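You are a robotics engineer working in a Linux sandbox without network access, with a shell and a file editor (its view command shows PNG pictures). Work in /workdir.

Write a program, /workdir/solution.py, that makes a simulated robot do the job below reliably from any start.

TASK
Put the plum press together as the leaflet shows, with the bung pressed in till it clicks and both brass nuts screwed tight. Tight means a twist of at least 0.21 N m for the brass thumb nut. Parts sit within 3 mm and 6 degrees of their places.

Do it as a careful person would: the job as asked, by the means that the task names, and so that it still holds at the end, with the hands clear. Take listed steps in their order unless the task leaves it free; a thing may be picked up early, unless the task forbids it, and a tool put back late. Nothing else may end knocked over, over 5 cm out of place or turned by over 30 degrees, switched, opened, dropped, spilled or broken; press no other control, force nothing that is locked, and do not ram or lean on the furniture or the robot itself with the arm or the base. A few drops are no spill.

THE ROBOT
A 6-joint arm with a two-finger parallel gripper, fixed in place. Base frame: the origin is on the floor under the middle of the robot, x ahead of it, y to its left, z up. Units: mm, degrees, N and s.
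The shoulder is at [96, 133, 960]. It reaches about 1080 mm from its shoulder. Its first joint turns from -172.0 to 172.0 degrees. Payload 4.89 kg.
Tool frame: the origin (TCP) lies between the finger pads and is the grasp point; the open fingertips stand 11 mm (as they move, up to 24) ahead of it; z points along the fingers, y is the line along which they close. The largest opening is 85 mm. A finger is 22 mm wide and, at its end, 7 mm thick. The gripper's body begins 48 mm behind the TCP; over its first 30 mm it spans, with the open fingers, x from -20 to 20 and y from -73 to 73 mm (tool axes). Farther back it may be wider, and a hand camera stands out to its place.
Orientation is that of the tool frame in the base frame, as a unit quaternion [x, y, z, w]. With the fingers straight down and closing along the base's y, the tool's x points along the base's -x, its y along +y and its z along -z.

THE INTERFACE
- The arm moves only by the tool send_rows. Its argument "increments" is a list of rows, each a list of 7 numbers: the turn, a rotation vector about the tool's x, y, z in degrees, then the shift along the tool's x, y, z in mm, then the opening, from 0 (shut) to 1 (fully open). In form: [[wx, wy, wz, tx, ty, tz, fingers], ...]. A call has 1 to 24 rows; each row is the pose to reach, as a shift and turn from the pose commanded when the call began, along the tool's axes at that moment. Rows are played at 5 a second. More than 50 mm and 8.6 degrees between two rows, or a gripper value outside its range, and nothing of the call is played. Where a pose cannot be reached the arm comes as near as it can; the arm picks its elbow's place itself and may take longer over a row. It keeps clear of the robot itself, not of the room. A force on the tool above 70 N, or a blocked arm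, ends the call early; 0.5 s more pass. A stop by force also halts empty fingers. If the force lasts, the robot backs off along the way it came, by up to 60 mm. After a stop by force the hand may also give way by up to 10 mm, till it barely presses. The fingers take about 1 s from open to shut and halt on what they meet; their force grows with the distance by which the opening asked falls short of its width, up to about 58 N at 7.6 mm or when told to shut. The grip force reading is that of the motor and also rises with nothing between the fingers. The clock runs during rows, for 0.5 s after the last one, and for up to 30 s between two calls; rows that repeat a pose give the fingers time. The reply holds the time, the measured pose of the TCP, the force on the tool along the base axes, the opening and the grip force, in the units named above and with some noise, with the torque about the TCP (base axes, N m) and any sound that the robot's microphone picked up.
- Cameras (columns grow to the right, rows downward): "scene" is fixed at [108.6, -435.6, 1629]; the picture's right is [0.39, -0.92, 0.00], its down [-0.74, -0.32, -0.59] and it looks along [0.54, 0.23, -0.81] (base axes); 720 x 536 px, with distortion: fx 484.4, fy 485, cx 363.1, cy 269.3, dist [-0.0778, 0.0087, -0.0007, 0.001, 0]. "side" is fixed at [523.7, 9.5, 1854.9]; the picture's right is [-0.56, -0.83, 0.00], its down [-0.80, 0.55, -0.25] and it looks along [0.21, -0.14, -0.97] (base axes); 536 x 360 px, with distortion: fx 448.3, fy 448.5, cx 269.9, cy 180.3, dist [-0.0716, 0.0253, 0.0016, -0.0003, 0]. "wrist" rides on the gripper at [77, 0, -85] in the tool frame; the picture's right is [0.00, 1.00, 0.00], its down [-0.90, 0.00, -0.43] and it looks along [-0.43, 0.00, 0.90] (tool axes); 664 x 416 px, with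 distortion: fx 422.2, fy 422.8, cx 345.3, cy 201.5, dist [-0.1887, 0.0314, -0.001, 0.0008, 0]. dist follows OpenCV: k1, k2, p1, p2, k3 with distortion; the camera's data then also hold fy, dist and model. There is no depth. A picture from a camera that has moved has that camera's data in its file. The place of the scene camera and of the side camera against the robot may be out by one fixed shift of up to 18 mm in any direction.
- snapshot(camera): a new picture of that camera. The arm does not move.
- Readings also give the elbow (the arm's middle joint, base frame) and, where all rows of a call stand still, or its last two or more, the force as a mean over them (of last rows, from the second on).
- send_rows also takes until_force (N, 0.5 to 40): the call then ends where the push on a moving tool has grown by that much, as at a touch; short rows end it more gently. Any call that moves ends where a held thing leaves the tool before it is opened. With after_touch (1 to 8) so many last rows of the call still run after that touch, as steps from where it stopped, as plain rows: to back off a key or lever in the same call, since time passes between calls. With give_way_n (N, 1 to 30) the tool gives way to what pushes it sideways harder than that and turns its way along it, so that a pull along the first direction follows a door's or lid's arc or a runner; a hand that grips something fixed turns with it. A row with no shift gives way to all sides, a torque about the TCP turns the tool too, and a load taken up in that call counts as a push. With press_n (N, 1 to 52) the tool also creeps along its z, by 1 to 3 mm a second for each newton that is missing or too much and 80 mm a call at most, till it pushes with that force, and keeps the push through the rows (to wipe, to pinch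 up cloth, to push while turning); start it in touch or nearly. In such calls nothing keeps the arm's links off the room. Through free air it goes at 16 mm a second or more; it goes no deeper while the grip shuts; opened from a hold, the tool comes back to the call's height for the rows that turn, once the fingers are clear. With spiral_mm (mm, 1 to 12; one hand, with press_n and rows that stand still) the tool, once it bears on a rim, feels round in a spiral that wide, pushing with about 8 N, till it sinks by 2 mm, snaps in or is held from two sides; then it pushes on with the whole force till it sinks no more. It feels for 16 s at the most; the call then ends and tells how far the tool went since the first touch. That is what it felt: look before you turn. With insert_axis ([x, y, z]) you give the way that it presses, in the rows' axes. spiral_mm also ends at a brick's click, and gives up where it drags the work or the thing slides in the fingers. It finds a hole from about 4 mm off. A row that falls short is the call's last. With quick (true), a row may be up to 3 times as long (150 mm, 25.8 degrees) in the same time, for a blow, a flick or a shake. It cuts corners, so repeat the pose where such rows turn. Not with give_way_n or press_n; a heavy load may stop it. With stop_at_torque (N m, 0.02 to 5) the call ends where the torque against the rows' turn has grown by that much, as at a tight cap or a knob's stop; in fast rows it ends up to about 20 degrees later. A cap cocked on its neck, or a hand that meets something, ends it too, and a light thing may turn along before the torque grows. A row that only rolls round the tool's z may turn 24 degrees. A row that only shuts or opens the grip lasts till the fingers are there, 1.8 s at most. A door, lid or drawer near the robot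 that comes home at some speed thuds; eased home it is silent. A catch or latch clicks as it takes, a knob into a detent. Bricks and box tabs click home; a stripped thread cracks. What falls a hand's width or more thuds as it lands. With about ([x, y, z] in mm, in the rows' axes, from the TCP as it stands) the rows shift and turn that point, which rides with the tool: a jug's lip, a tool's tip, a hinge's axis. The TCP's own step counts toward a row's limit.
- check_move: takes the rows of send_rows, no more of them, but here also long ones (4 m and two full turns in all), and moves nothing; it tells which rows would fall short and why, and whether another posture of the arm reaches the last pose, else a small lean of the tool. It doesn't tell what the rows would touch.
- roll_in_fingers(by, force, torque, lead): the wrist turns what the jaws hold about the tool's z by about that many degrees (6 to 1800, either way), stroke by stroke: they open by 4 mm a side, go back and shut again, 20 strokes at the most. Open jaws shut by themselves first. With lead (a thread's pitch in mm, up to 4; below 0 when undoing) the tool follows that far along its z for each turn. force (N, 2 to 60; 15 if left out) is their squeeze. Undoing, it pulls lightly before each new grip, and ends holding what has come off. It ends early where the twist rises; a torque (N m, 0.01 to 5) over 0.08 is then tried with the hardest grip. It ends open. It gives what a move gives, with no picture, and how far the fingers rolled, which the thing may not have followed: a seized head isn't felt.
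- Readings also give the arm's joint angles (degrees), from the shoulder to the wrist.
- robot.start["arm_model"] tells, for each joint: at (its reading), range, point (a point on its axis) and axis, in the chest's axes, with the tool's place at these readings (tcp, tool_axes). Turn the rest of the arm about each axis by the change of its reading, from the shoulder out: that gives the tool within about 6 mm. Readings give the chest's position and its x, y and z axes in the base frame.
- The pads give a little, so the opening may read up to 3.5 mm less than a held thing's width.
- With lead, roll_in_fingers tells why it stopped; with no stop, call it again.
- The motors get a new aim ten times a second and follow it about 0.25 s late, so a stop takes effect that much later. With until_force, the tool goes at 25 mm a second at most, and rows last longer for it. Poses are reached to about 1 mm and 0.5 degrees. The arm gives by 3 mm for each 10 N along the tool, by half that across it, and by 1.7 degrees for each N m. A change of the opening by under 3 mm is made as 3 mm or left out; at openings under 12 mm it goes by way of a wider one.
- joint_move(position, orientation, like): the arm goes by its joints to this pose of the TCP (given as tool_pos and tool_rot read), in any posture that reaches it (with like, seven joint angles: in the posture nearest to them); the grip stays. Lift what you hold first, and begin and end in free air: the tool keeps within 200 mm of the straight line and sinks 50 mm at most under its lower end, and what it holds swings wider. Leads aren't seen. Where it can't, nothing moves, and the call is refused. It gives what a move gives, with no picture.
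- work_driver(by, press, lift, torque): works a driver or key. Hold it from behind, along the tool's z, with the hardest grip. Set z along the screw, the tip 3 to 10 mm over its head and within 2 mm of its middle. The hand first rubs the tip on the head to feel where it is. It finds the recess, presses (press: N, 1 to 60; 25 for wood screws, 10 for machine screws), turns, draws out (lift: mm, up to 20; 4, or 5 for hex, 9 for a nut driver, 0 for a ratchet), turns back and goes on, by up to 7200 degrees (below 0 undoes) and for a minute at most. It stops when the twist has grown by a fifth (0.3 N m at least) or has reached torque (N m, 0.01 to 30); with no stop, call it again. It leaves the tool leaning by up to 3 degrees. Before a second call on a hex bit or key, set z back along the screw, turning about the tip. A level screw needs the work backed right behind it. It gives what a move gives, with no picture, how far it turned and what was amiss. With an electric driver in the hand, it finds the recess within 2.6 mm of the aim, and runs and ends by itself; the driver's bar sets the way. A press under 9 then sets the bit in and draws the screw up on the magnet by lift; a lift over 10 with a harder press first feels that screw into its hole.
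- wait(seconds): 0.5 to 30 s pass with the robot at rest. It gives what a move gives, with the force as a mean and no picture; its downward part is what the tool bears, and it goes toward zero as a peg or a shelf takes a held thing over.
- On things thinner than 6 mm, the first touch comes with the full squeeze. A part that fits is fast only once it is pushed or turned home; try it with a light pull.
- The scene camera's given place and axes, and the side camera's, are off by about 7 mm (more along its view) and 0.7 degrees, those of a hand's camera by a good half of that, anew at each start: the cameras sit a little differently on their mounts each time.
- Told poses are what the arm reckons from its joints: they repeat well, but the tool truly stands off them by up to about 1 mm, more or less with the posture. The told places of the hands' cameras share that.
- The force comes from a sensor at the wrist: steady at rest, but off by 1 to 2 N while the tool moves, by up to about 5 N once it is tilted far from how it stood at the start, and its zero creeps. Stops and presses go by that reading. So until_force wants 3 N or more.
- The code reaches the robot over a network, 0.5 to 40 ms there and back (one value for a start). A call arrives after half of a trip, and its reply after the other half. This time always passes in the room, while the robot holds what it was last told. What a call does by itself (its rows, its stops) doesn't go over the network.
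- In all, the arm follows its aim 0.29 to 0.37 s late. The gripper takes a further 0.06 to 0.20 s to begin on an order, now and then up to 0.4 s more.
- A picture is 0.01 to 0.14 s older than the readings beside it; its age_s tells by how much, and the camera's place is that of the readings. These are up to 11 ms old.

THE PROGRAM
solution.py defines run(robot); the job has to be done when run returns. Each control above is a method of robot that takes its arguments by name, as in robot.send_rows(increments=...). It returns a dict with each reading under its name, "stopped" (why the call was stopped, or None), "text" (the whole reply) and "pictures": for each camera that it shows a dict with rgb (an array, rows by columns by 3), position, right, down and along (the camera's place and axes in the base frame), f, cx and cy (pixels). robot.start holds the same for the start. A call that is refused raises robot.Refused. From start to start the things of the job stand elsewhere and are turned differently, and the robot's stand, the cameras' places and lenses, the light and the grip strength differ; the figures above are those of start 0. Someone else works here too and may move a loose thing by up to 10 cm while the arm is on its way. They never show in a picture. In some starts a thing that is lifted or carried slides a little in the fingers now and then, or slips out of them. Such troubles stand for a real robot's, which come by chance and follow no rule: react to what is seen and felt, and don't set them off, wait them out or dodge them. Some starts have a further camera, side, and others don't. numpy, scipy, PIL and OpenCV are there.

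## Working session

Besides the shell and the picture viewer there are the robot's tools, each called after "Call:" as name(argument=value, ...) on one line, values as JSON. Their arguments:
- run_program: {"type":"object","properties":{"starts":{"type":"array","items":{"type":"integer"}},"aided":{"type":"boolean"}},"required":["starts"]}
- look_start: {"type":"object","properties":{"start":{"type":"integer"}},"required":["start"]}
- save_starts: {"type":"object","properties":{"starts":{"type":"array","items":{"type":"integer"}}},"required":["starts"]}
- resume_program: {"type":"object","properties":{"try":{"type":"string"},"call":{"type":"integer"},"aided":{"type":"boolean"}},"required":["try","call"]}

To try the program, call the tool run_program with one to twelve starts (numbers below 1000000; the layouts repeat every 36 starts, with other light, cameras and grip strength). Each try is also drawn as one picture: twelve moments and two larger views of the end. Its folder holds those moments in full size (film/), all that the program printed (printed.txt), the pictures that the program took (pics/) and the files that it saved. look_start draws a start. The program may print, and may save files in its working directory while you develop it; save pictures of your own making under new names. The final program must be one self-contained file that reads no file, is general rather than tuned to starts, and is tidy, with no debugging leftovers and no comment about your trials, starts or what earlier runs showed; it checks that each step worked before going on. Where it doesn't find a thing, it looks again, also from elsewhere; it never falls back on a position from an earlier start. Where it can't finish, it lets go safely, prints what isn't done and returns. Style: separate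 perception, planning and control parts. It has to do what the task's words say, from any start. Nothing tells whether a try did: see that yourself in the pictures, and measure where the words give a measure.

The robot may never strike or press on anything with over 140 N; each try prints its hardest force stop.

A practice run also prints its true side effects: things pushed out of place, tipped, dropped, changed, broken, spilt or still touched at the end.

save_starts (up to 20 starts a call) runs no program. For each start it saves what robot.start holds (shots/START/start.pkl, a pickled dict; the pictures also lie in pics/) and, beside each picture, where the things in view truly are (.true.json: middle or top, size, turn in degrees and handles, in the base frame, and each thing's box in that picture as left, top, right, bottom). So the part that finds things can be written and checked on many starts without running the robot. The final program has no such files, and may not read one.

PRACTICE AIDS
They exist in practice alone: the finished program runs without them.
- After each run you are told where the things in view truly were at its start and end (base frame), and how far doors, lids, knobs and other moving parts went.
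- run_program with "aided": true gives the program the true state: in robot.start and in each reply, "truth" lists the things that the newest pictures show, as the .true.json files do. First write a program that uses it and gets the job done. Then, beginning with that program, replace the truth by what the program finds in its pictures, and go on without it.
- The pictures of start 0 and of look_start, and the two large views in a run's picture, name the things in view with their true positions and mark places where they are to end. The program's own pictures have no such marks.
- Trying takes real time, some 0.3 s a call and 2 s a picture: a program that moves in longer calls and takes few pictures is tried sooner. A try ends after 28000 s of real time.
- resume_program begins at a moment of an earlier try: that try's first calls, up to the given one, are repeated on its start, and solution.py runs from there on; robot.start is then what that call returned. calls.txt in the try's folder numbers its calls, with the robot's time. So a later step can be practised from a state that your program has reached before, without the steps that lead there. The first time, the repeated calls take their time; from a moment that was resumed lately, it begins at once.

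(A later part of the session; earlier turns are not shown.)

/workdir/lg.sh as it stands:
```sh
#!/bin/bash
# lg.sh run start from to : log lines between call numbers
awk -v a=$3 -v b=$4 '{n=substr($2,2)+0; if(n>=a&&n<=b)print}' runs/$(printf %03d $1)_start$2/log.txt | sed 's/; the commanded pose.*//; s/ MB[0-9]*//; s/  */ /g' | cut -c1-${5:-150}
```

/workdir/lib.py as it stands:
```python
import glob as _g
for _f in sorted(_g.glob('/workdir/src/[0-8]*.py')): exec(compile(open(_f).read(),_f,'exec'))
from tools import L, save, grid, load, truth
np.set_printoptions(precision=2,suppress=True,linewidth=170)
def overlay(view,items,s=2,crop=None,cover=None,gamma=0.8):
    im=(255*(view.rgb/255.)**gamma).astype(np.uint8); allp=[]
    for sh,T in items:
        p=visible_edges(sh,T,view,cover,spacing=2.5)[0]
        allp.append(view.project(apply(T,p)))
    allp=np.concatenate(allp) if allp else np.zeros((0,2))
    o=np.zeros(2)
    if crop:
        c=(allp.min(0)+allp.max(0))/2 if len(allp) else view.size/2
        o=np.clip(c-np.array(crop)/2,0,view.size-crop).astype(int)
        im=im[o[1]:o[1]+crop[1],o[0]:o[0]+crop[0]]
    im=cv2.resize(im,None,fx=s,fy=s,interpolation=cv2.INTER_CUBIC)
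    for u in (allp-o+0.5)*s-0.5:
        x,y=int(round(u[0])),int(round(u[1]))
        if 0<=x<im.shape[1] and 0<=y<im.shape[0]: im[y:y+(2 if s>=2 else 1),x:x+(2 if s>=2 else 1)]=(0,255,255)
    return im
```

View /workdir/runs/018_start23/film.png

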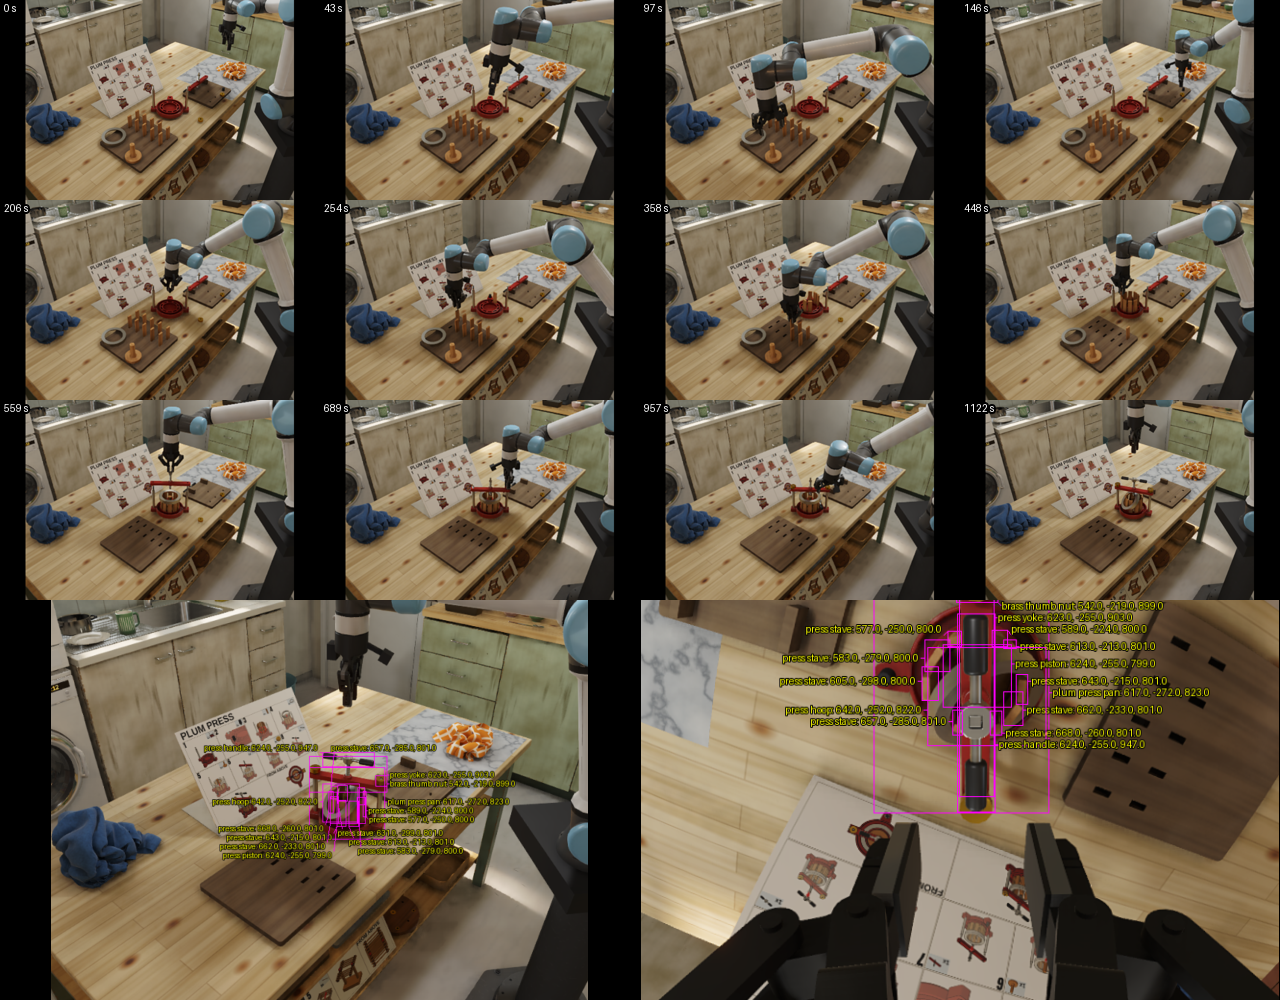

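```bash
cd /workdir; ./lg.sh 18 23 365 385 150; echo; ./lg.sh 18 23 496 610 175
```

```text
 625.2 #368 held yoke v 368 0.67 n611 [-0. 0.1 -0. 0.3 0.2 0. ] w8.1
 625.2 #368 pan v 368 0.54 n795 [-0.2 0.4] 0.1
 627.8 #370 touch [ 0.2 -0.6 31.2] F [-0.5 1.1 -2.9]
 627.8 #371 ! stopped in row 3: it sank and bears again, or is held from two sides
 633.3 #371 press 10 {'rows': 3, 'spiral_mm': 5} [ 641.4 -262.2 971.6] F [-0.4 0.6 -1.5] w 8.1
 635.8 #374 check yoke v 374 0.57 n565 [-0.9 -0.2 -0.3 0.5 -0.1 0.1]
 635.8 #374 PLAN nut [ 490. -159. 748.] t1 seat 4 w28 lean 1/0 acc 0.0/0.0 1s
 641.4 #377 check nut v 377 0.69 n137 [-0.2 -0.2 0.1 -0. -0.1 -0.4]
 646.4 #380 grip w 27.8 F [-0.9 0.9 0. ]
 650.5 #383 held nut v 383 0.68 n125 [ 0.7 -0.3 -1. -0.2 -0.2 0.1] w27.8
 650.5 #383 pan v 383 0.57 n609 [-0.4 -0.2] 0.0

 871.9 #497 check nut v 497 0.68 n134 [-0.6 1. 1. -0.6 -0.7 -0. ]
 871.9 #497 PLAN handle [ 485. -487. 749.] t1 seat None w24 lean 1/0 acc 0.0/0.0 6s
 882.3 #500 check handle v 500 0.66 n335 [-0.5 -0.3 0. -0.2 0.2 -0.1]
 887.4 #503 grip w 23.7 F [-0.6 0.4 0.5]
 888.9 #505 ! stopped in row 14: the held thing left the tool
 892.6 #505 PRINT Setback: the arm was stopped: stopped in row 14: the held thing left the tool
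 906.9 #512 cand handle v 508,510,512 (0.15 n162 645.4 -262.3 807.8 y90 t94) (0.13 n144 658.8 -252.1 807.4 y126 t90) (0.15 n95 647.1 -246.3 805.4 y1 t90) 2.8s
 925.2 #520 cand handle v 514,516,518,520 (0.51 n278 580.9 -291.9 780.6 y92 t3) (0.43 n259 581.1 -292.1 781.2 y-88 t97) (0.42 n263 580.8 -292.1 780.7 y92 t86) 34.7s
 964.0 #526 cand handle v 522,524,526 (0.50 n466 581.1 -292.1 780.6 y92 t1) (0.38 n460 581.1 -292.2 780.7 y-88 t78) (0.38 n463 581.1 -292.1 780.5 y92 t102) 2.2s
 964.0 #526 PLAN handle [ 581. -292. 781.] t1 seat 2 w15 lean 20/20 acc 0.0/0.0 3s
 974.3 #529 check handle v 529 0.69 n288 [ 0. 0.3 -0.1 0. -0.1 -0.3]
 979.3 #532 grip w 15.9 F [-1.1 0.5 1. ]
 985.9 #536 held handle v 536 0.19 n285 [ 0.1 -0.1 2.1 -0.3 1.3 -0.6] w15.9
 985.9 #536 pan v 536 0.22 n643 [0.6 0.9] 0.3
 993.7 #543 pan v 539,541,543 0.38 n1451 [-0.6 0.2] 0.5
 999.5 #546 touch [ -1.3 -1.5 -10.1] F [-3.9 -6.1 -1.8]
1002.2 #549 PRINT Setback: the handle does not go down to its place.
1002.2 #549 PLAN handle [ 641. -265. 989.] t2 seat 2 w16 lean 20/19 acc 0.0/0.0 0s
1003.4 #551 held handle v 551 0.23 n305 [ -0.7 0.4 -0.1 0.4 -35.4 -2.1] w15.5
1003.4 #551 pan v 551 0.14 n669 [ 1.9 -1. ] 0.9
1013.8 #558 pan v 554,556,558 0.11 n1498 [0.1 1.4] -1.7
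1013.8 #558 pan v 554,556,558 0.32 n1520 [-17.4 7. ] -16.3
1013.8 #558 pan v 554,556,558 0.30 n1447 [-17.5 6.9] 163.4
1013.8 #558 pan v 554,556,558 0.32 n1517 [-17.4 7. ] -16.3
1013.8 #558 pan v 554,556,558 0.16 n1480 [-17.4 6.6] -91.5
1013.8 #558 pan v 554,556,558 0.16 n1398 [-15.1 13.2] 167.6
1013.8 #558 pan v 554,556,558 0.09 n1473 [-20.7 25.1] 77.6
1013.8 #558 pan v 554,556,558 0.16 n1532 [-17.3 6.6] -162.0
1013.8 #558 pan v 554,556,558 0.17 n1576 [-17.4 6.7] -127.9
1013.8 #558 PRINT Setback: the handle has slid in the fingers, or the pan has moved.
1013.8 #558 PLAN handle none 0s
1026.6 #560 touch [ -1. 0.4 137.4] F [-0.8 0.3 -0.1]
1029.7 #562 PRINT Setback: the handle has to be taken anew.
1038.9 #569 cand handle v 565,567,569 (0.08 n405 796.7 -114.0 769.6 y-132 t86) (0.08 n354 811.1 -108.4 760.9 y44 t11) (0.07 n398 811.0 -112.4 766.4 y43 t84) 2.7s
1053.9 #577 cand handle v 571,573,575,577 (0.50 n416 712.0 -91.2 764.6 y-90 t1) (0.28 n384 712.0 -91.1 764.7 y91 t79) (0.27 n386 712.0 -91.1 764.7 y-89 t101) 27.3s
1089.5 #583 cand handle v 579,581,583 (0.54 n487 712.0 -91.3 764.6 y90 t0) (0.30 n454 711.9 -91.3 764.7 y90 t96) (0.29 n456 712.0 -91.2 764.7 y-90 t85) 2.3s
1089.5 #583 PLAN handle [712. -91. 765.] t0 seat 2 w24 lean 0/0 acc 0.0/0.0 0s
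1100.6 #587 check handle v 587 0.64 n352 [-0.3 0.3 0. -0.1 0. -0.1]
1105.8 #590 grip w 23.7 F [-0.4 0.4 0.3]
1111.3 #593 held handle v 593 0.66 n373 [ 0.5 -0.3 -0.5 -0.2 0. -0.3] w23.7
1111.3 #593 pan v 593 0.32 n816 [ 0.4 -0.6] -0.1
1114.0 #596 held handle v 596 0.67 n374 [ 0. -0. -0. -0.1 0. -0. ] w23.7
1114.0 #596 pan v 596 0.32 n888 [ 0.3 -0.1] -0.1
1117.5 #598 touch [-0.6 0. 3.2] F [-0.4 0.5 0.3]
1120.0 #601 check handle v 601 0.64 n340 [-0.6 0.1 0.6 0.6 -0. 0.2]
```

```bash
cd /workdir; ./lg.sh 18 24 56 75 175 | cut -c1-175; echo; ./lg.sh 18 24 152 300 150 | grep -v "pan v\|held stave\|check stave v.* 0.[5-7]. n\|grip w\|touch.*F" | head -50
```

```text
 157.9 #58 cand nut v 54,56,58 (0.77 n311 472.4 -163.7 747.1 y80 t1) (0.17 n441 472.2 -165.1 756.7 y-180 t151) (0.13 n395 479.4 -158.2 758.9 y49 t111) 1.2s
 157.9 #58 cand bung v 22,24,26,28 (0.42 n116 379.2 -379.1 749.3 y-36 t95) (0.24 n109 380.2 -378.1 751.4 y139 t65) (0.21 n101 366.1 -369.6 746.8 y-28 t61) 10.7s
 178.8 #64 cand bung v 60,62,64 (0.42 n197 379.4 -378.8 748.0 y-37 t94) (0.26 n171 380.6 -378.7 750.6 y137 t59) (0.17 n209 365.7 -368.5 743.8 y-45 t67) 1.2s
 178.8 #64 PLAN bung none 1s
 178.8 #64 PRINT Setback: there is no way to move the bung.
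 189.8 #70 cand bung v 66,68,70 (0.44 n195 379.2 -378.8 748.1 y-38 t94) (0.24 n191 381.3 -379.0 749.4 y137 t63) (0.22 n200 376.2 -372.8 758.6 y-12 t140) 1.4s
 189.8 #70 PLAN bung [ 375. -376. 748.] t94 seat None w30 lean 4/5 acc 1.5/0.1 4s
 199.7 #73 check bung v 73 0.46 n108 [-0.3 0.3 0. -0. -0. 0.7]

 317.2 #152 PLAN stave [914. -61. 786.] t0 seat 24 w8 lean 6/6 acc 0.0/0.0 0s
 327.4 #159 ! stopped in row 14: the held thing left the tool
 330.9 #159 PRINT Setback: the arm was stopped: stopped in row 14: the held thing left the tool
 340.9 #166 cand stave v 162,164,166 (0.45 n204 757.1 -229.4 769.4 y-15 t0) (0.22 n191 768.0 -232.3 771.1 y162 t11) (0.21 n209 753.3 -242.4 775.2 y17 
 340.9 #166 PLAN stave [888. 50. 786.] t0 seat 28 w8 lean 0/0 acc 0.0/0.0 0s
 389.4 #191 PLAN stave [881. -24. 786.] t0 seat 10 w8 lean 6/6 acc 0.0/0.0 0s
 420.8 #210 PLAN stave [855. 87. 786.] t0 seat 16 w8 lean 6/6 acc 0.0/0.0 0s
 448.8 #227 PLAN stave [847. 13. 786.] t0 seat 12 w8 lean 0/0 acc 0.0/0.0 0s
 476.6 #243 PLAN stave [821. 124. 787.] t0 seat 6 w8 lean 0/0 acc 0.0/0.0 1s
 506.0 #260 PLAN stave [814. 50. 786.] t0 seat 6 w8 lean 0/0 acc 0.0/0.0 1s
 532.6 #276 PLAN stave [ 757. -229. 812.] t0 seat 6 w8 lean 6/6 acc 0.0/0.0 1s
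 555.3 #292 PRINT Setback: the arm fell short of its goal.
 555.3 #292 PLAN stave [ 758. -230. 825.] t0 seat 6 w8 lean 5/5 acc 0.0/0.0 0s
```

```bash
cd /workdir; ./lg.sh 18 24 280 520 140 | grep -v "pan v" | head -120
```

```text
 541.9 #281 grip w 8.1 F [0.6 0.4 0.4]
 545.2 #284 held stave v 284 0.55 n58 [ 0.6 -0.1 0.2 -0.2 1.5 -0.2] w8.1
 550.1 #287 held stave v 287 0.54 n40 [ 0. -0.2 0. -0.2 -0.2 -0.5] w8.1
 555.3 #292 PRINT Setback: the arm fell short of its goal.
 555.3 #292 PLAN stave [ 758. -230. 825.] t0 seat 6 w8 lean 5/5 acc 0.0/0.0 0s
 557.3 #294 held stave v 294 0.55 n58 [0.2 0. 0.2 0. 0.1 0.1] w8.1
 562.2 #297 held stave v 297 0.53 n39 [-0. -0. -0. -0.1 -0.2 -0.2] w8.1
 564.4 #299 touch [ 0.1 0.2 27.3] F [0.6 0.1 0.9]
 567.0 #303 held stave v 303 0.57 n42 [-0. -0. -0. 0.1 -0.1 0.2] w8.1
 569.9 #306 touch [ 0.3 0.1 27.3] F [ 1.3 -0.3 1.3]
 569.9 #307 ! stopped in row 3: it sank and bears again, or is held from two sides
 576.8 #307 press 10 {'rows': 3, 'spiral_mm': 3} [ 756. -230.4 857.4] F [0.6 0.4 0.7] w 8.1
 578.1 #308 touch [ 0.3 0. 16.5] F [1.1 0.4 0.7]
 580.7 #312 held stave v 312 0.51 n38 [ 0.1 0. 0. -0.2 0. 0.1] w8.1
 583.4 #314 touch [ 0.2 -0.1 13.2] F [-0.8 0.3 2.4]
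 584.8 #315 touch [ 0.2 -0.1 16.2] F [-0.8 0.6 1.4]
 587.1 #317 PRINT Setback: the stave does not go down to its place.
 587.1 #317 PLAN stave [ 756. -229. 823.] t1 seat 6 w8 lean 6/5 acc 0.0/0.0 0s
 589.1 #319 held stave v 319 0.59 n62 [0.6 0. 0.2 0. 2. 0. ] w8.1
 594.1 #322 held stave v 322 0.52 n43 [-0. -0. 0. 0. -0.1 -0. ] w8.1
 596.2 #324 touch [ 0.2 -0.1 26.7] F [0.2 0.1 1.4]
 598.8 #328 held stave v 328 0.54 n42 [-0.1 -0. -0. 0. -0.1 -0. ] w8.1
 600.9 #330 touch [ 0.3 -0.1 26.7] F [0.1 0.2 1.3]
 600.9 #331 ! None ['the tool went since the first touch: [-1.7, -2.2, -0.8]']
 618.1 #331 press 10 {'rows': 3, 'spiral_mm': 3} [ 758.3 -232. 869.9] F [2.5 0.6 6.5] w 8.1
 623.0 #336 PRINT Setback: the arm fell short of its goal.
 623.0 #336 PLAN stave [ 758. -230. 824.] t0 seat 6 w8 lean 3/3 acc 0.0/0.0 0s
 625.0 #338 held stave v 338 0.58 n61 [-0.4 0.2 -0.1 -0.6 -0.5 0.5] w8.1
 629.9 #341 held stave v 341 0.60 n46 [ 0.1 -0.2 0.1 -0.1 -0.2 -0.1] w8.1
 632.0 #343 touch [ 0.3 -0.3 26. ] F [ 0.5 -0.5 1. ]
 634.5 #347 held stave v 347 0.56 n44 [ 0.1 -0.1 0. 0.1 -0. 0.3] w8.1
 636.6 #349 touch [ 0.1 -0.1 26. ] F [ 0.5 -0.1 1.5]
 636.6 #350 ! stopped in row 3: it sank and bears again, or is held from two sides
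 642.8 #350 press 10 {'rows': 3, 'spiral_mm': 3} [ 757.2 -229.7 856.2] F [-0.4 0.8 2.2] w 8.1
 644.1 #351 touch [ 0.1 0. 15.1] F [-0.2 0.7 0.8]
 646.8 #355 held stave v 355 0.58 n43 [ 0. -0. 0. 0.2 0. 0. ] w8.1
 649.0 #357 touch [-0.2 -0.2 25.1] F [ 0.1 0.4 -0.1]
 649.0 #358 ! stopped in row 3: it sank and bears again, or is held from two sides
 652.2 #358 press 10 {'rows': 3, 'spiral_mm': 5} [ 759.4 -229.9 856.1] F [0.1 0.3 1.8] w 8.1
 653.4 #359 touch [ 0.1 0. 15. ] F [0.7 0.1 0.7]
 655.9 #361 PRINT Setback: the stave does not go down to its place.
 655.9 #361 PLAN stave [ 756. -230. 823.] t1 seat 6 w8 lean 5/4 acc 0.0/0.0 0s
 658.0 #363 held stave v 363 0.58 n61 [ 0.3 -0. -0. 0.2 1. 0. ] w8.1
 662.9 #366 held stave v 366 0.55 n41 [-0. 0. -0. 0.2 -0. 0.1] w8.1
 665.0 #368 touch [ 0.5 -0. 25.8] F [ 0. -0.2 1.7]
 667.5 #372 held stave v 372 0.57 n50 [-0.1 -0.2 -0. -0.1 0.2 1. ] w8.1
 669.6 #374 touch [ 0.3 -0.6 25.7] F [ 0.6 -0.1 0.5]
 669.6 #375 ! stopped in row 3: it sank and bears again, or is held from two sides
 676.6 #375 press 10 {'rows': 3, 'spiral_mm': 3} [ 756.1 -229.6 856. ] F [0. 0.8 2.9] w 8.1
 677.9 #376 touch [ 0.1 0. 14.8] F [0.7 0.1 1.5]
 680.6 #380 held stave v 380 0.57 n45 [-0.2 -0.1 -0.1 -0.1 -0. 0.5] w8.1
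 682.8 #382 touch [ 0.4 -0.2 24.5] F [0.1 0.5 0.4]
 682.8 #383 ! None ['the tool went since the first touch: [-1.2, 5.6, -1.6]']
 700.9 #383 press 10 {'rows': 3, 'spiral_mm': 5} [ 758.2 -223.9 854.2] F [-8.6 -8.5 8.6] w 8.4
 702.2 #384 touch [-0.2 -2.5 15.9] F [-0.1 -1.2 3.1]
 705.6 #387 PRINT Setback: the stave does not go down to its place.
 705.6 #387 PLAN stave [ 756. -230. 823.] t1 seat 6 w8 lean 3/3 acc 0.0/0.0 0s
 707.5 #389 held stave v 389 0.53 n66 [ 0.8 -0.2 0.8 1.3 -0.6 0.3] w8.1
 712.4 #392 held stave v 392 0.53 n45 [ 1.3 0.1 1.5 0. -1.4 0.4] w8.1
 714.1 #393 PRINT Setback: the stave has slid in the fingers, or the pan has moved.
 714.1 #393 PLAN stave [ 756. -230. 821.] t1 seat 6 w8 lean 3/5 acc 0.0/0.0 0s
 716.1 #395 held stave v 395 0.53 n65 [ 0.2 0. 0.4 -0.1 -0.4 0.3] w8.1
 721.0 #398 held stave v 398 0.51 n49 [-0.2 0. 0. 0. -0.2 0.1] w8.1
 723.5 #400 touch [-0.2 -0.3 18.6] F [ 0.7 -0.4 1.1]
 726.0 #404 held stave v 404 0.55 n49 [-0.1 0. 0.1 -0.2 0.4 -0. ] w8.1
 728.5 #406 touch [-0.1 -0.1 18.7] F [ 0.7 -0.2 1.4]
 728.5 #407 ! stopped in row 3: it sank and bears again, or is held from two sides
 734.4 #407 press 10 {'rows': 3, 'spiral_mm': 3} [ 761.5 -232.3 854.1] F [ 0.1 -0.3 1.1] w 8.1
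 735.7 #408 touch [ 0. 0.1 10.6] F [ 0.4 -0.2 1.4]
 738.4 #412 held stave v 412 0.58 n48 [-0.1 0.1 -0. -0.7 0.2 -0.1] w8.1
 740.9 #414 touch [-0.1 -0. 18.3] F [-0.1 0. 1.6]
 740.9 #415 ! stopped in row 3: it sank and bears again, or is held from two sides
 744.8 #415 press 10 {'rows': 3, 'spiral_mm': 5} [ 761.8 -230.5 854.2] F [-0.2 -0.6 1.2] w 8.1
 746.1 #416 touch [-0.1 0. 10.4] F [-0.5 -0.3 1.3]
 748.6 #418 PRINT Setback: the stave does not go down to its place.
 748.6 #418 PLAN stave [ 758. -229. 822.] t1 seat 6 w8 lean 5/5 acc 0.0/0.0 0s
 750.6 #420 held stave v 420 0.54 n65 [ 0. -0.1 0.3 0.3 0.1 -0.1] w8.1
 755.4 #423 held stave v 423 0.60 n49 [-0.2 -0. -0. -0.1 0.3 -0.2] w8.1
 758.4 #425 touch [-0.2 0.3 7. ] F [ 0.2 -0.7 0.9]
 759.8 #426 touch [-0.2 0.3 10. ] F [ 0.5 -0.6 1.6]
 762.5 #430 held stave v 430 0.60 n43 [-0.1 -0.1 0.1 -0. 0.2 -0.3] w8.1
 765.0 #432 touch [-0. 0.6 16.5] F [-0.5 0.5 -0.1]
 765.0 #433 ! None ['the tool went since the first touch: [-1.5, 2.8, -0.6]']
 783.2 #433 press 10 {'rows': 3, 'spiral_mm': 3} [ 760.1 -227.2 853.3] F [-5.2 -3. 9.9] w 8.1
 784.5 #434 touch [-0.6 -0.8 13.1] F [-1.6 -1.6 2.5]
 788.1 #439 held stave v 439 0.51 n48 [-0.3 -0.1 0. 0.8 -0.2 -0. ] w8.1
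 790.6 #441 touch [ 0. 0.3 20.3] F [-0.2 -0.3 1.5]
 790.6 #442 ! stopped in row 3: it sank and bears again, or is held from two sides
 797.6 #442 press 10 {'rows': 3, 'spiral_mm': 5} [ 758.1 -230.5 853.1] F [ 0.8 -0.3 2.3] w 8.1
 798.9 #443 touch [0. 0.1 9.1] F [ 1.1 -0.4 1.2]
 801.4 #445 PRINT Setback: the stave does not go down to its place.
 801.4 #445 PLAN stave [ 758. -230. 823.] t1 seat 6 w8 lean 4/5 acc 0.0/0.0 0s
 803.5 #447 held stave v 447 0.34 n66 [ 0.3 0.2 0. -1.1 2. 0.8] w8.1
 808.4 #450 held stave v 450 0.50 n51 [-0.4 -0.1 0.1 -0.2 -0.5 -0.5] w8.1
 810.9 #452 touch [ 0.6 -0.2 20. ] F [0.1 0.3 1. ]
 813.5 #456 held stave v 456 0.55 n49 [-0.2 -0. 0.2 -0. -0.5 -0.4] w8.1
 815.9 #458 touch [ 0.4 -0. 19.7] F [0.1 0.3 1. ]
 815.9 #459 ! stopped in row 3: it sank and bears again, or is held from two sides
 826.2 #459 press 10 {'rows': 3, 'spiral_mm': 3} [ 758.7 -226.9 852.9] F [-0.6 0.1 0.7] w 8.1
 827.5 #460 touch [ 0.2 -0.1 8.6] F [-0.1 -0.1 0.7]
 830.3 #464 held stave v 464 0.56 n47 [-0.2 0. 0.2 0.4 -0.3 -0.1] w8.1
 832.9 #466 touch [ 0.5 -0.3 19.4] F [0.4 0. 0.9]
 832.9 #467 ! stopped in row 3: it sank and bears again, or is held from two sides
 844.2 #467 press 10 {'rows': 3, 'spiral_mm': 5} [ 757.5 -232.1 852.9] F [-0.6 0.5 1.7] w 8.1
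 846.9 #470 check stave v 470 0.72 n61 [-0.2 0.4 0.1 0.1 -0.5 -0.3]
 846.9 #470 PLAN stave [781. 87. 787.] t0 seat 0 w8 lean 0/0 acc 0.0/0.0 0s
 850.4 #472 check stave v 472 0.72 n78 [-0.4 -0.3 -0. 0.1 0.1 0.1]
 855.4 #475 grip w 8.1 F [ 0.1 -0.2 0.8]
 860.6 #478 held stave v 478 0.66 n65 [-0. -0.3 -0.1 -0. -0.6 -0.6] w8.1
 865.5 #481 held stave v 481 0.64 n42 [ 0.3 -0.1 0.2 -0. -0.2 -0.1] w8.1
 869.0 #483 touch [ 0.9 -0.1 2.7] F [0.6 0.3 1.1]
 871.5 #486 check stave v 486 0.71 n64 [-0.1 -0.5 -0.1 0.4 -0.3 -0.1]
 871.5 #486 PLAN hoop [1061. 123. 763.] t15 seat 23 w17 lean 24/36 acc 0.0/0.0 10s
 886.9 #489 check hoop v 489 0.62 n619 [ 0.7 -0. -0.2 0.1 -0. -0.2]
 891.9 #492 grip w 17.7 F [0.5 0.7 0.8]
 897.5 #495 held hoop v 495 0.64 n517 [ 0.9 -0.3 -0.7 1.3 -0.1 0.6] w17.1
 901.1 #498 held hoop v 498 0.70 n535 [-0.1 -0.1 -0.3 0.4 -3.7 -0.5] w17.1
 908.0 #504 check hoop v 504 0.69 n555 [ 0.1 0.7 -1. -0. -0. 0.7]
 908.0 #504 PLAN piston [889. 182. 796.] t0 seat 20 w22 lean 0/0 acc 0.0/0.0 0s
 912.7 #507 check piston v 507 0.64 n250 [-0.4 -0.1 0.1 0.1 -0.2 -0.4]
```

```bash
cd /workdir; ./lg.sh 18 24 508 760 170 | grep -v "grip w\|tighten" | cut -c1-170 | head -70
```

```text
 923.8 #513 held piston v 513 0.63 n238 [ 0. -0.3 -0. 0.1 -0.1 -0.2] w21.7
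 923.8 #513 pan v 513 0.54 n856 [-0.6 0.5] -0.2
 926.0 #516 held piston v 516 0.66 n235 [-0.1 -0.2 -0. -0.2 0.1 -0.3] w21.7
 926.0 #516 pan v 516 0.54 n887 [0.1 0.4] 0.1
 932.8 #518 touch [0. 0.6 2.3] F [-0.1 0.1 1. ]
 935.5 #521 check piston v 521 0.44 n189 [ 0. 0.7 -0.5 -0.1 -0.1 0.3]
 935.5 #521 PLAN yoke [ 545. -360. 811.] t0 seat 0 w8 lean 0/0 acc 0.0/0.0 0s
 940.2 #524 check yoke v 524 0.69 n580 [-0.3 0.1 -0.2 -0.1 -0.1 0. ]
 950.1 #530 held yoke v 530 0.70 n598 [ 0. -0.2 0.4 0. 0.2 0.1] w8.1
 950.1 #530 pan v 530 0.58 n859 [-0.3 0.3] 0.1
 953.4 #533 held yoke v 533 0.70 n599 [ 0. -0.1 -0. -0.1 0. -0. ] w8.1
 953.4 #533 pan v 533 0.56 n841 [-0.1 0.1] -0.0
 960.7 #539 check yoke v 539 0.60 n569 [-0.3 0.2 -0.3 0.1 -0. 0. ]
 960.7 #539 PLAN nut [ 525. -196. 763.] t1 seat 7 w28 lean 1/0 acc 0.0/0.0 1s
 966.1 #542 check nut v 542 0.73 n132 [-0. -0.5 0.1 0. -0.1 0.9]
 976.1 #548 held nut v 548 0.79 n113 [ 0.2 -0.4 -0.8 -0.4 -0.1 -0. ] w26.7
 976.1 #548 pan v 548 0.53 n1137 [-0.4 0.4] 0.1
 978.9 #551 held nut v 551 0.77 n116 [ 0.2 -0. -0.3 -0.1 0.1 0.1] w26.7
 978.9 #551 pan v 551 0.49 n1165 [-0.1 0.2] 0.1
 981.7 #553 touch [-0.3 -0.5 3.4] F [0. 0.3 1.4]
 984.2 #556 check nut v 556 0.71 n133 [-0.4 -0.3 0.7 0.1 -0.5 0. ]
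1071.5 #591 ! stopped in row 9: the torque grew by the amount asked
1090.8 #608 check nut v 608 0.61 n133 [ 0.8 0.6 1.1 -0.2 0.6 0. ]
1090.8 #608 PLAN nut [ 472. -164. 747.] t1 seat 14 w28 lean 1/0 acc 0.0/0.0 0s
1096.9 #611 check nut v 611 0.69 n129 [-0.3 -0.2 0.1 -0. -0. -0.2]
1105.2 #617 held nut v 617 0.80 n122 [ 0.6 -0.5 -0.9 -0.1 -0.3 0.5] w28.8
1105.2 #617 pan v 617 0.52 n1177 [-0.1 -0.1] -0.1
1108.0 #620 held nut v 620 0.78 n122 [ 0.3 -0. -0.4 -0.2 0.5 -0. ] w28.8
1108.0 #620 pan v 620 0.50 n1206 [ 0. -0.1] -0.1
1111.0 #622 touch [-0.1 -0.2 3.1] F [ 1.1 -0.8 1.3]
1113.5 #625 check nut v 625 0.72 n130 [-0.1 0. 0.9 -0.3 0.1 -0. ]
1191.9 #659 ! stopped in row 23: the torque grew by the amount asked
1215.5 #677 check nut v 677 0.71 n132 [-0.2 0.2 0.5 -0.9 0.4 -0.2]
1215.5 #677 PLAN handle [ 563. -420. 747.] t0 seat None w24 lean 0/0 acc 0.0/0.0 6s
1225.4 #680 check handle v 680 0.68 n351 [-0.4 -0. 0.2 -0.1 -0.1 -0.1]
1231.9 #685 ! stopped in row 15: the held thing left the tool
1235.5 #685 PRINT Setback: the arm was stopped: stopped in row 15: the held thing left the tool
1246.4 #692 cand handle v 688,690,692 (0.12 n452 759.8 -108.3 784.1 y9 t78) (0.11 n497 770.2 -107.5 788.5 y-153 t19) (0.12 n442 752.4 -109.9 783.2 y-168 t86) 3.4s
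1263.3 #700 cand handle v 694,696,698,700 (0.54 n350 841.0 -85.6 756.9 y174 t9) (0.42 n344 841.1 -85.6 757.1 y-6 t98) (0.41 n332 841.0 -85.6 757.0 y174 t106) 23.4s
1297.1 #706 cand handle v 702,704,706 (0.55 n384 841.4 -85.6 756.5 y174 t9) (0.39 n372 841.3 -85.6 756.6 y174 t86) (0.21 n392 838.4 -87.7 768.7 y171 t77) 2.5s
1297.1 #706 PLAN handle [841. -86. 757.] t9 seat None w15 lean 17/35 acc 0.3/0.4 6s
1311.1 #709 check handle v 709 0.62 n288 [-0.2 -0.1 -0. 0. -0.1 0. ]
1317.3 #714 ! stopped in row 7: the held thing left the tool
1319.3 #714 PRINT Setback: the arm was stopped: stopped in row 7: the held thing left the tool
1334.4 #722 cand handle v 717,719,722 (0.10 n436 852.3 19.1 769.3 y-138 t109) (0.09 n489 864.4 17.7 790.9 y-21 t21) (0.09 n474 861.6 31.0 764.9 y42 t15) 2.3s
1345.8 #730 cand handle v 724,726,728,730 (0.53 n391 862.3 -4.8 763.7 y-179 t1) (0.32 n371 862.4 -4.7 764.0 y-179 t66) (0.31 n373 862.4 -4.8 764.0 y1 t113) 17.5s
1372.9 #736 cand handle v 732,734,736 (0.49 n479 862.8 -4.6 763.3 y-179 t1) (0.28 n427 862.6 -4.6 763.4 y-179 t86) (0.27 n439 862.6 -4.6 763.4 y1 t94) 3.1s
1372.9 #736 PLAN handle [863. -5. 763.] t1 seat 0 w24 lean 1/0 acc 0.1/0.0 0s
1381.0 #739 check handle v 739 0.55 n345 [-0.4 -0.3 0. 0. -0.2 0.2]
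1391.4 #745 held handle v 745 0.62 n357 [ 0.9 -0.6 -1. 0.1 1. 0.1] w23.6
1391.4 #745 pan v 745 0.38 n836 [ 0.2 -0.5] -0.1
1394.0 #748 held handle v 748 0.62 n360 [ 0. -0. -0. -0.3 -0.1 0. ] w23.6
1394.0 #748 pan v 748 0.37 n918 [ 0.2 -0.6] -0.1
1397.6 #750 touch [-0.1 -0.3 4. ] F [0.2 0.4 1.6]
1400.0 #753 check handle v 753 0.62 n338 [-0.2 0.1 0.6 0. 0.6 -0.1]
```

```bash
cd /workdir; export OMP_NUM_THREADS=1; python rv.py 18 24 688 692 696 702 -o a -k hoop
```

```text
(no output)
```

View /workdir/tmp/a.png

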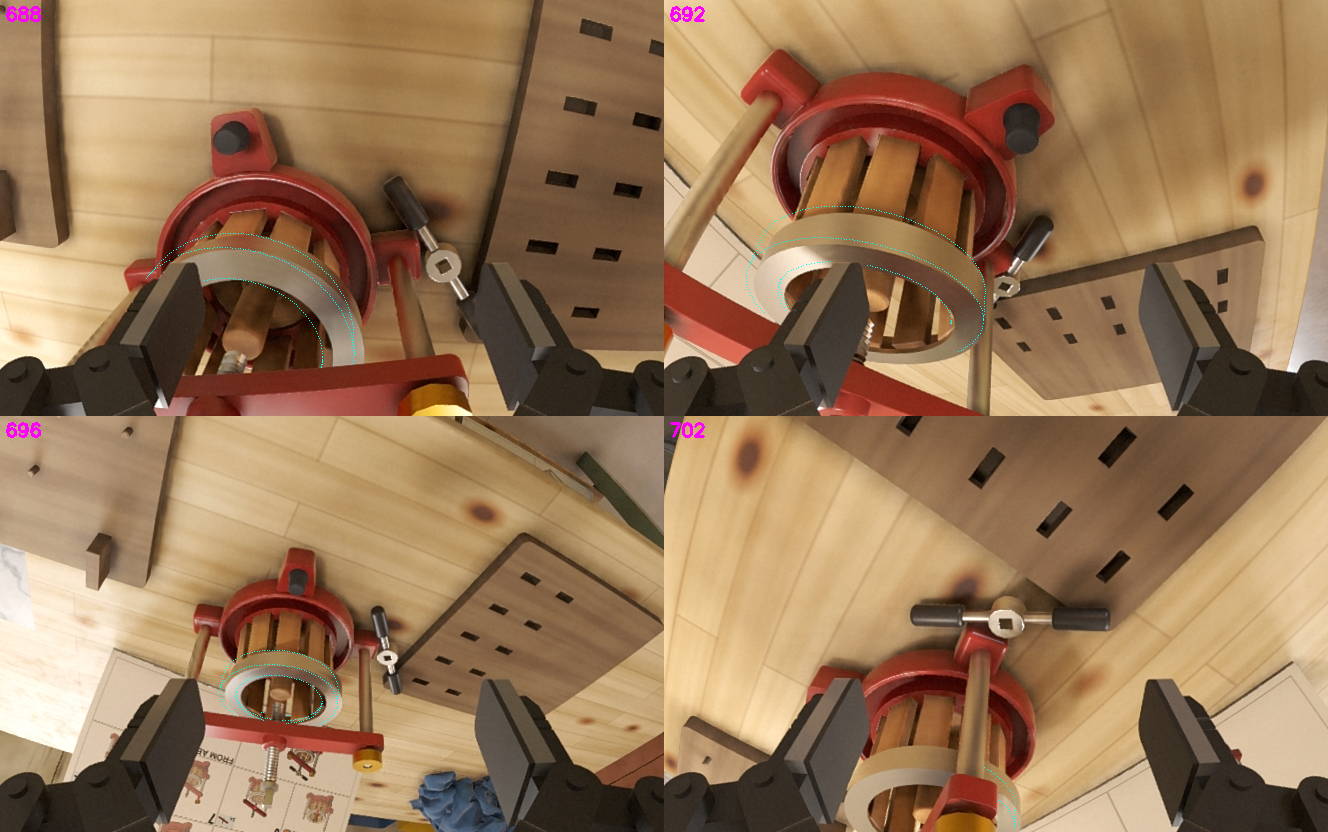

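```bash
cd /workdir; ls; wc -l src/*; cat mk.sh; cat ed.py; cat lg.sh
```

```text
base.py
dbg.py
ed.py
exp1.py
exp10.py
exp11.py
exp12.py
exp2.py
exp3.py
exp4.py
exp5.py
exp6.py
exp7.py
exp8.py
exp9.py
fit_fing.py
fit_pan.py
fit_parts.py
lg.sh
lib.py
mk.sh
pics
rig.py
runs
rv.py
shapefit.py
shots
solution.py
src
start0
tmp
tools.py
   16 src/00_head.py
  236 src/10_geometry.py
  146 src/20_models.py
  361 src/30_vision.py
  166 src/40_scene.py
   78 src/50_reach.py
   99 src/55_room.py
  279 src/60_grasps.py
  170 src/70_arm.py
  181 src/75_survey.py
  109 src/80_work.py
  150 src/85_steps.py
    9 src/90_main.py
 2000 total
#!/bin/bash
# ./mk.sh [extra.py]: debug build; ./mk.sh final: clean build
cd /workdir
join() { python - "$@" <<'PY'
import sys
print("\n\n\n".join(open(f).read().strip("\n") for f in sys.argv[1:]))
PY
}
if [ "$1" = final ]; then join src/*.py > solution.py; else join src/*.py dbg.py "$@" > solution.py; fi
python -m pyflakes solution.py 2>/dev/null | head; python -c "import ast;ast.parse(open('solution.py').read())"
def sub(f,a,b,n=1):
    import glob
    f=glob.glob(f'/workdir/src/{f}*')[0] if f[0].isdigit() else f
    s=open(f).read(); assert a in s,(f,a); open(f,'w').write(s.replace(a,b,n))
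def between(f,a,b,new):
    import glob
    f=glob.glob(f'/workdir/src/{f}*')[0] if f[0].isdigit() else f
    s=open(f).read(); i=s.index(a); j=s.index(b,i+1) if b else len(s); open(f,'w').write(s[:i]+new+s[j:])
#!/bin/bash
# lg.sh run start from to : log lines between call numbers
awk -v a=$3 -v b=$4 '{n=substr($2,2)+0; if(n>=a&&n<=b)print}' runs/$(printf %03d $1)_start$2/log.txt | sed 's/; the commanded pose.*//; s/ MB[0-9]*//; s/  */ /g' | cut -c1-${5:-150}
```

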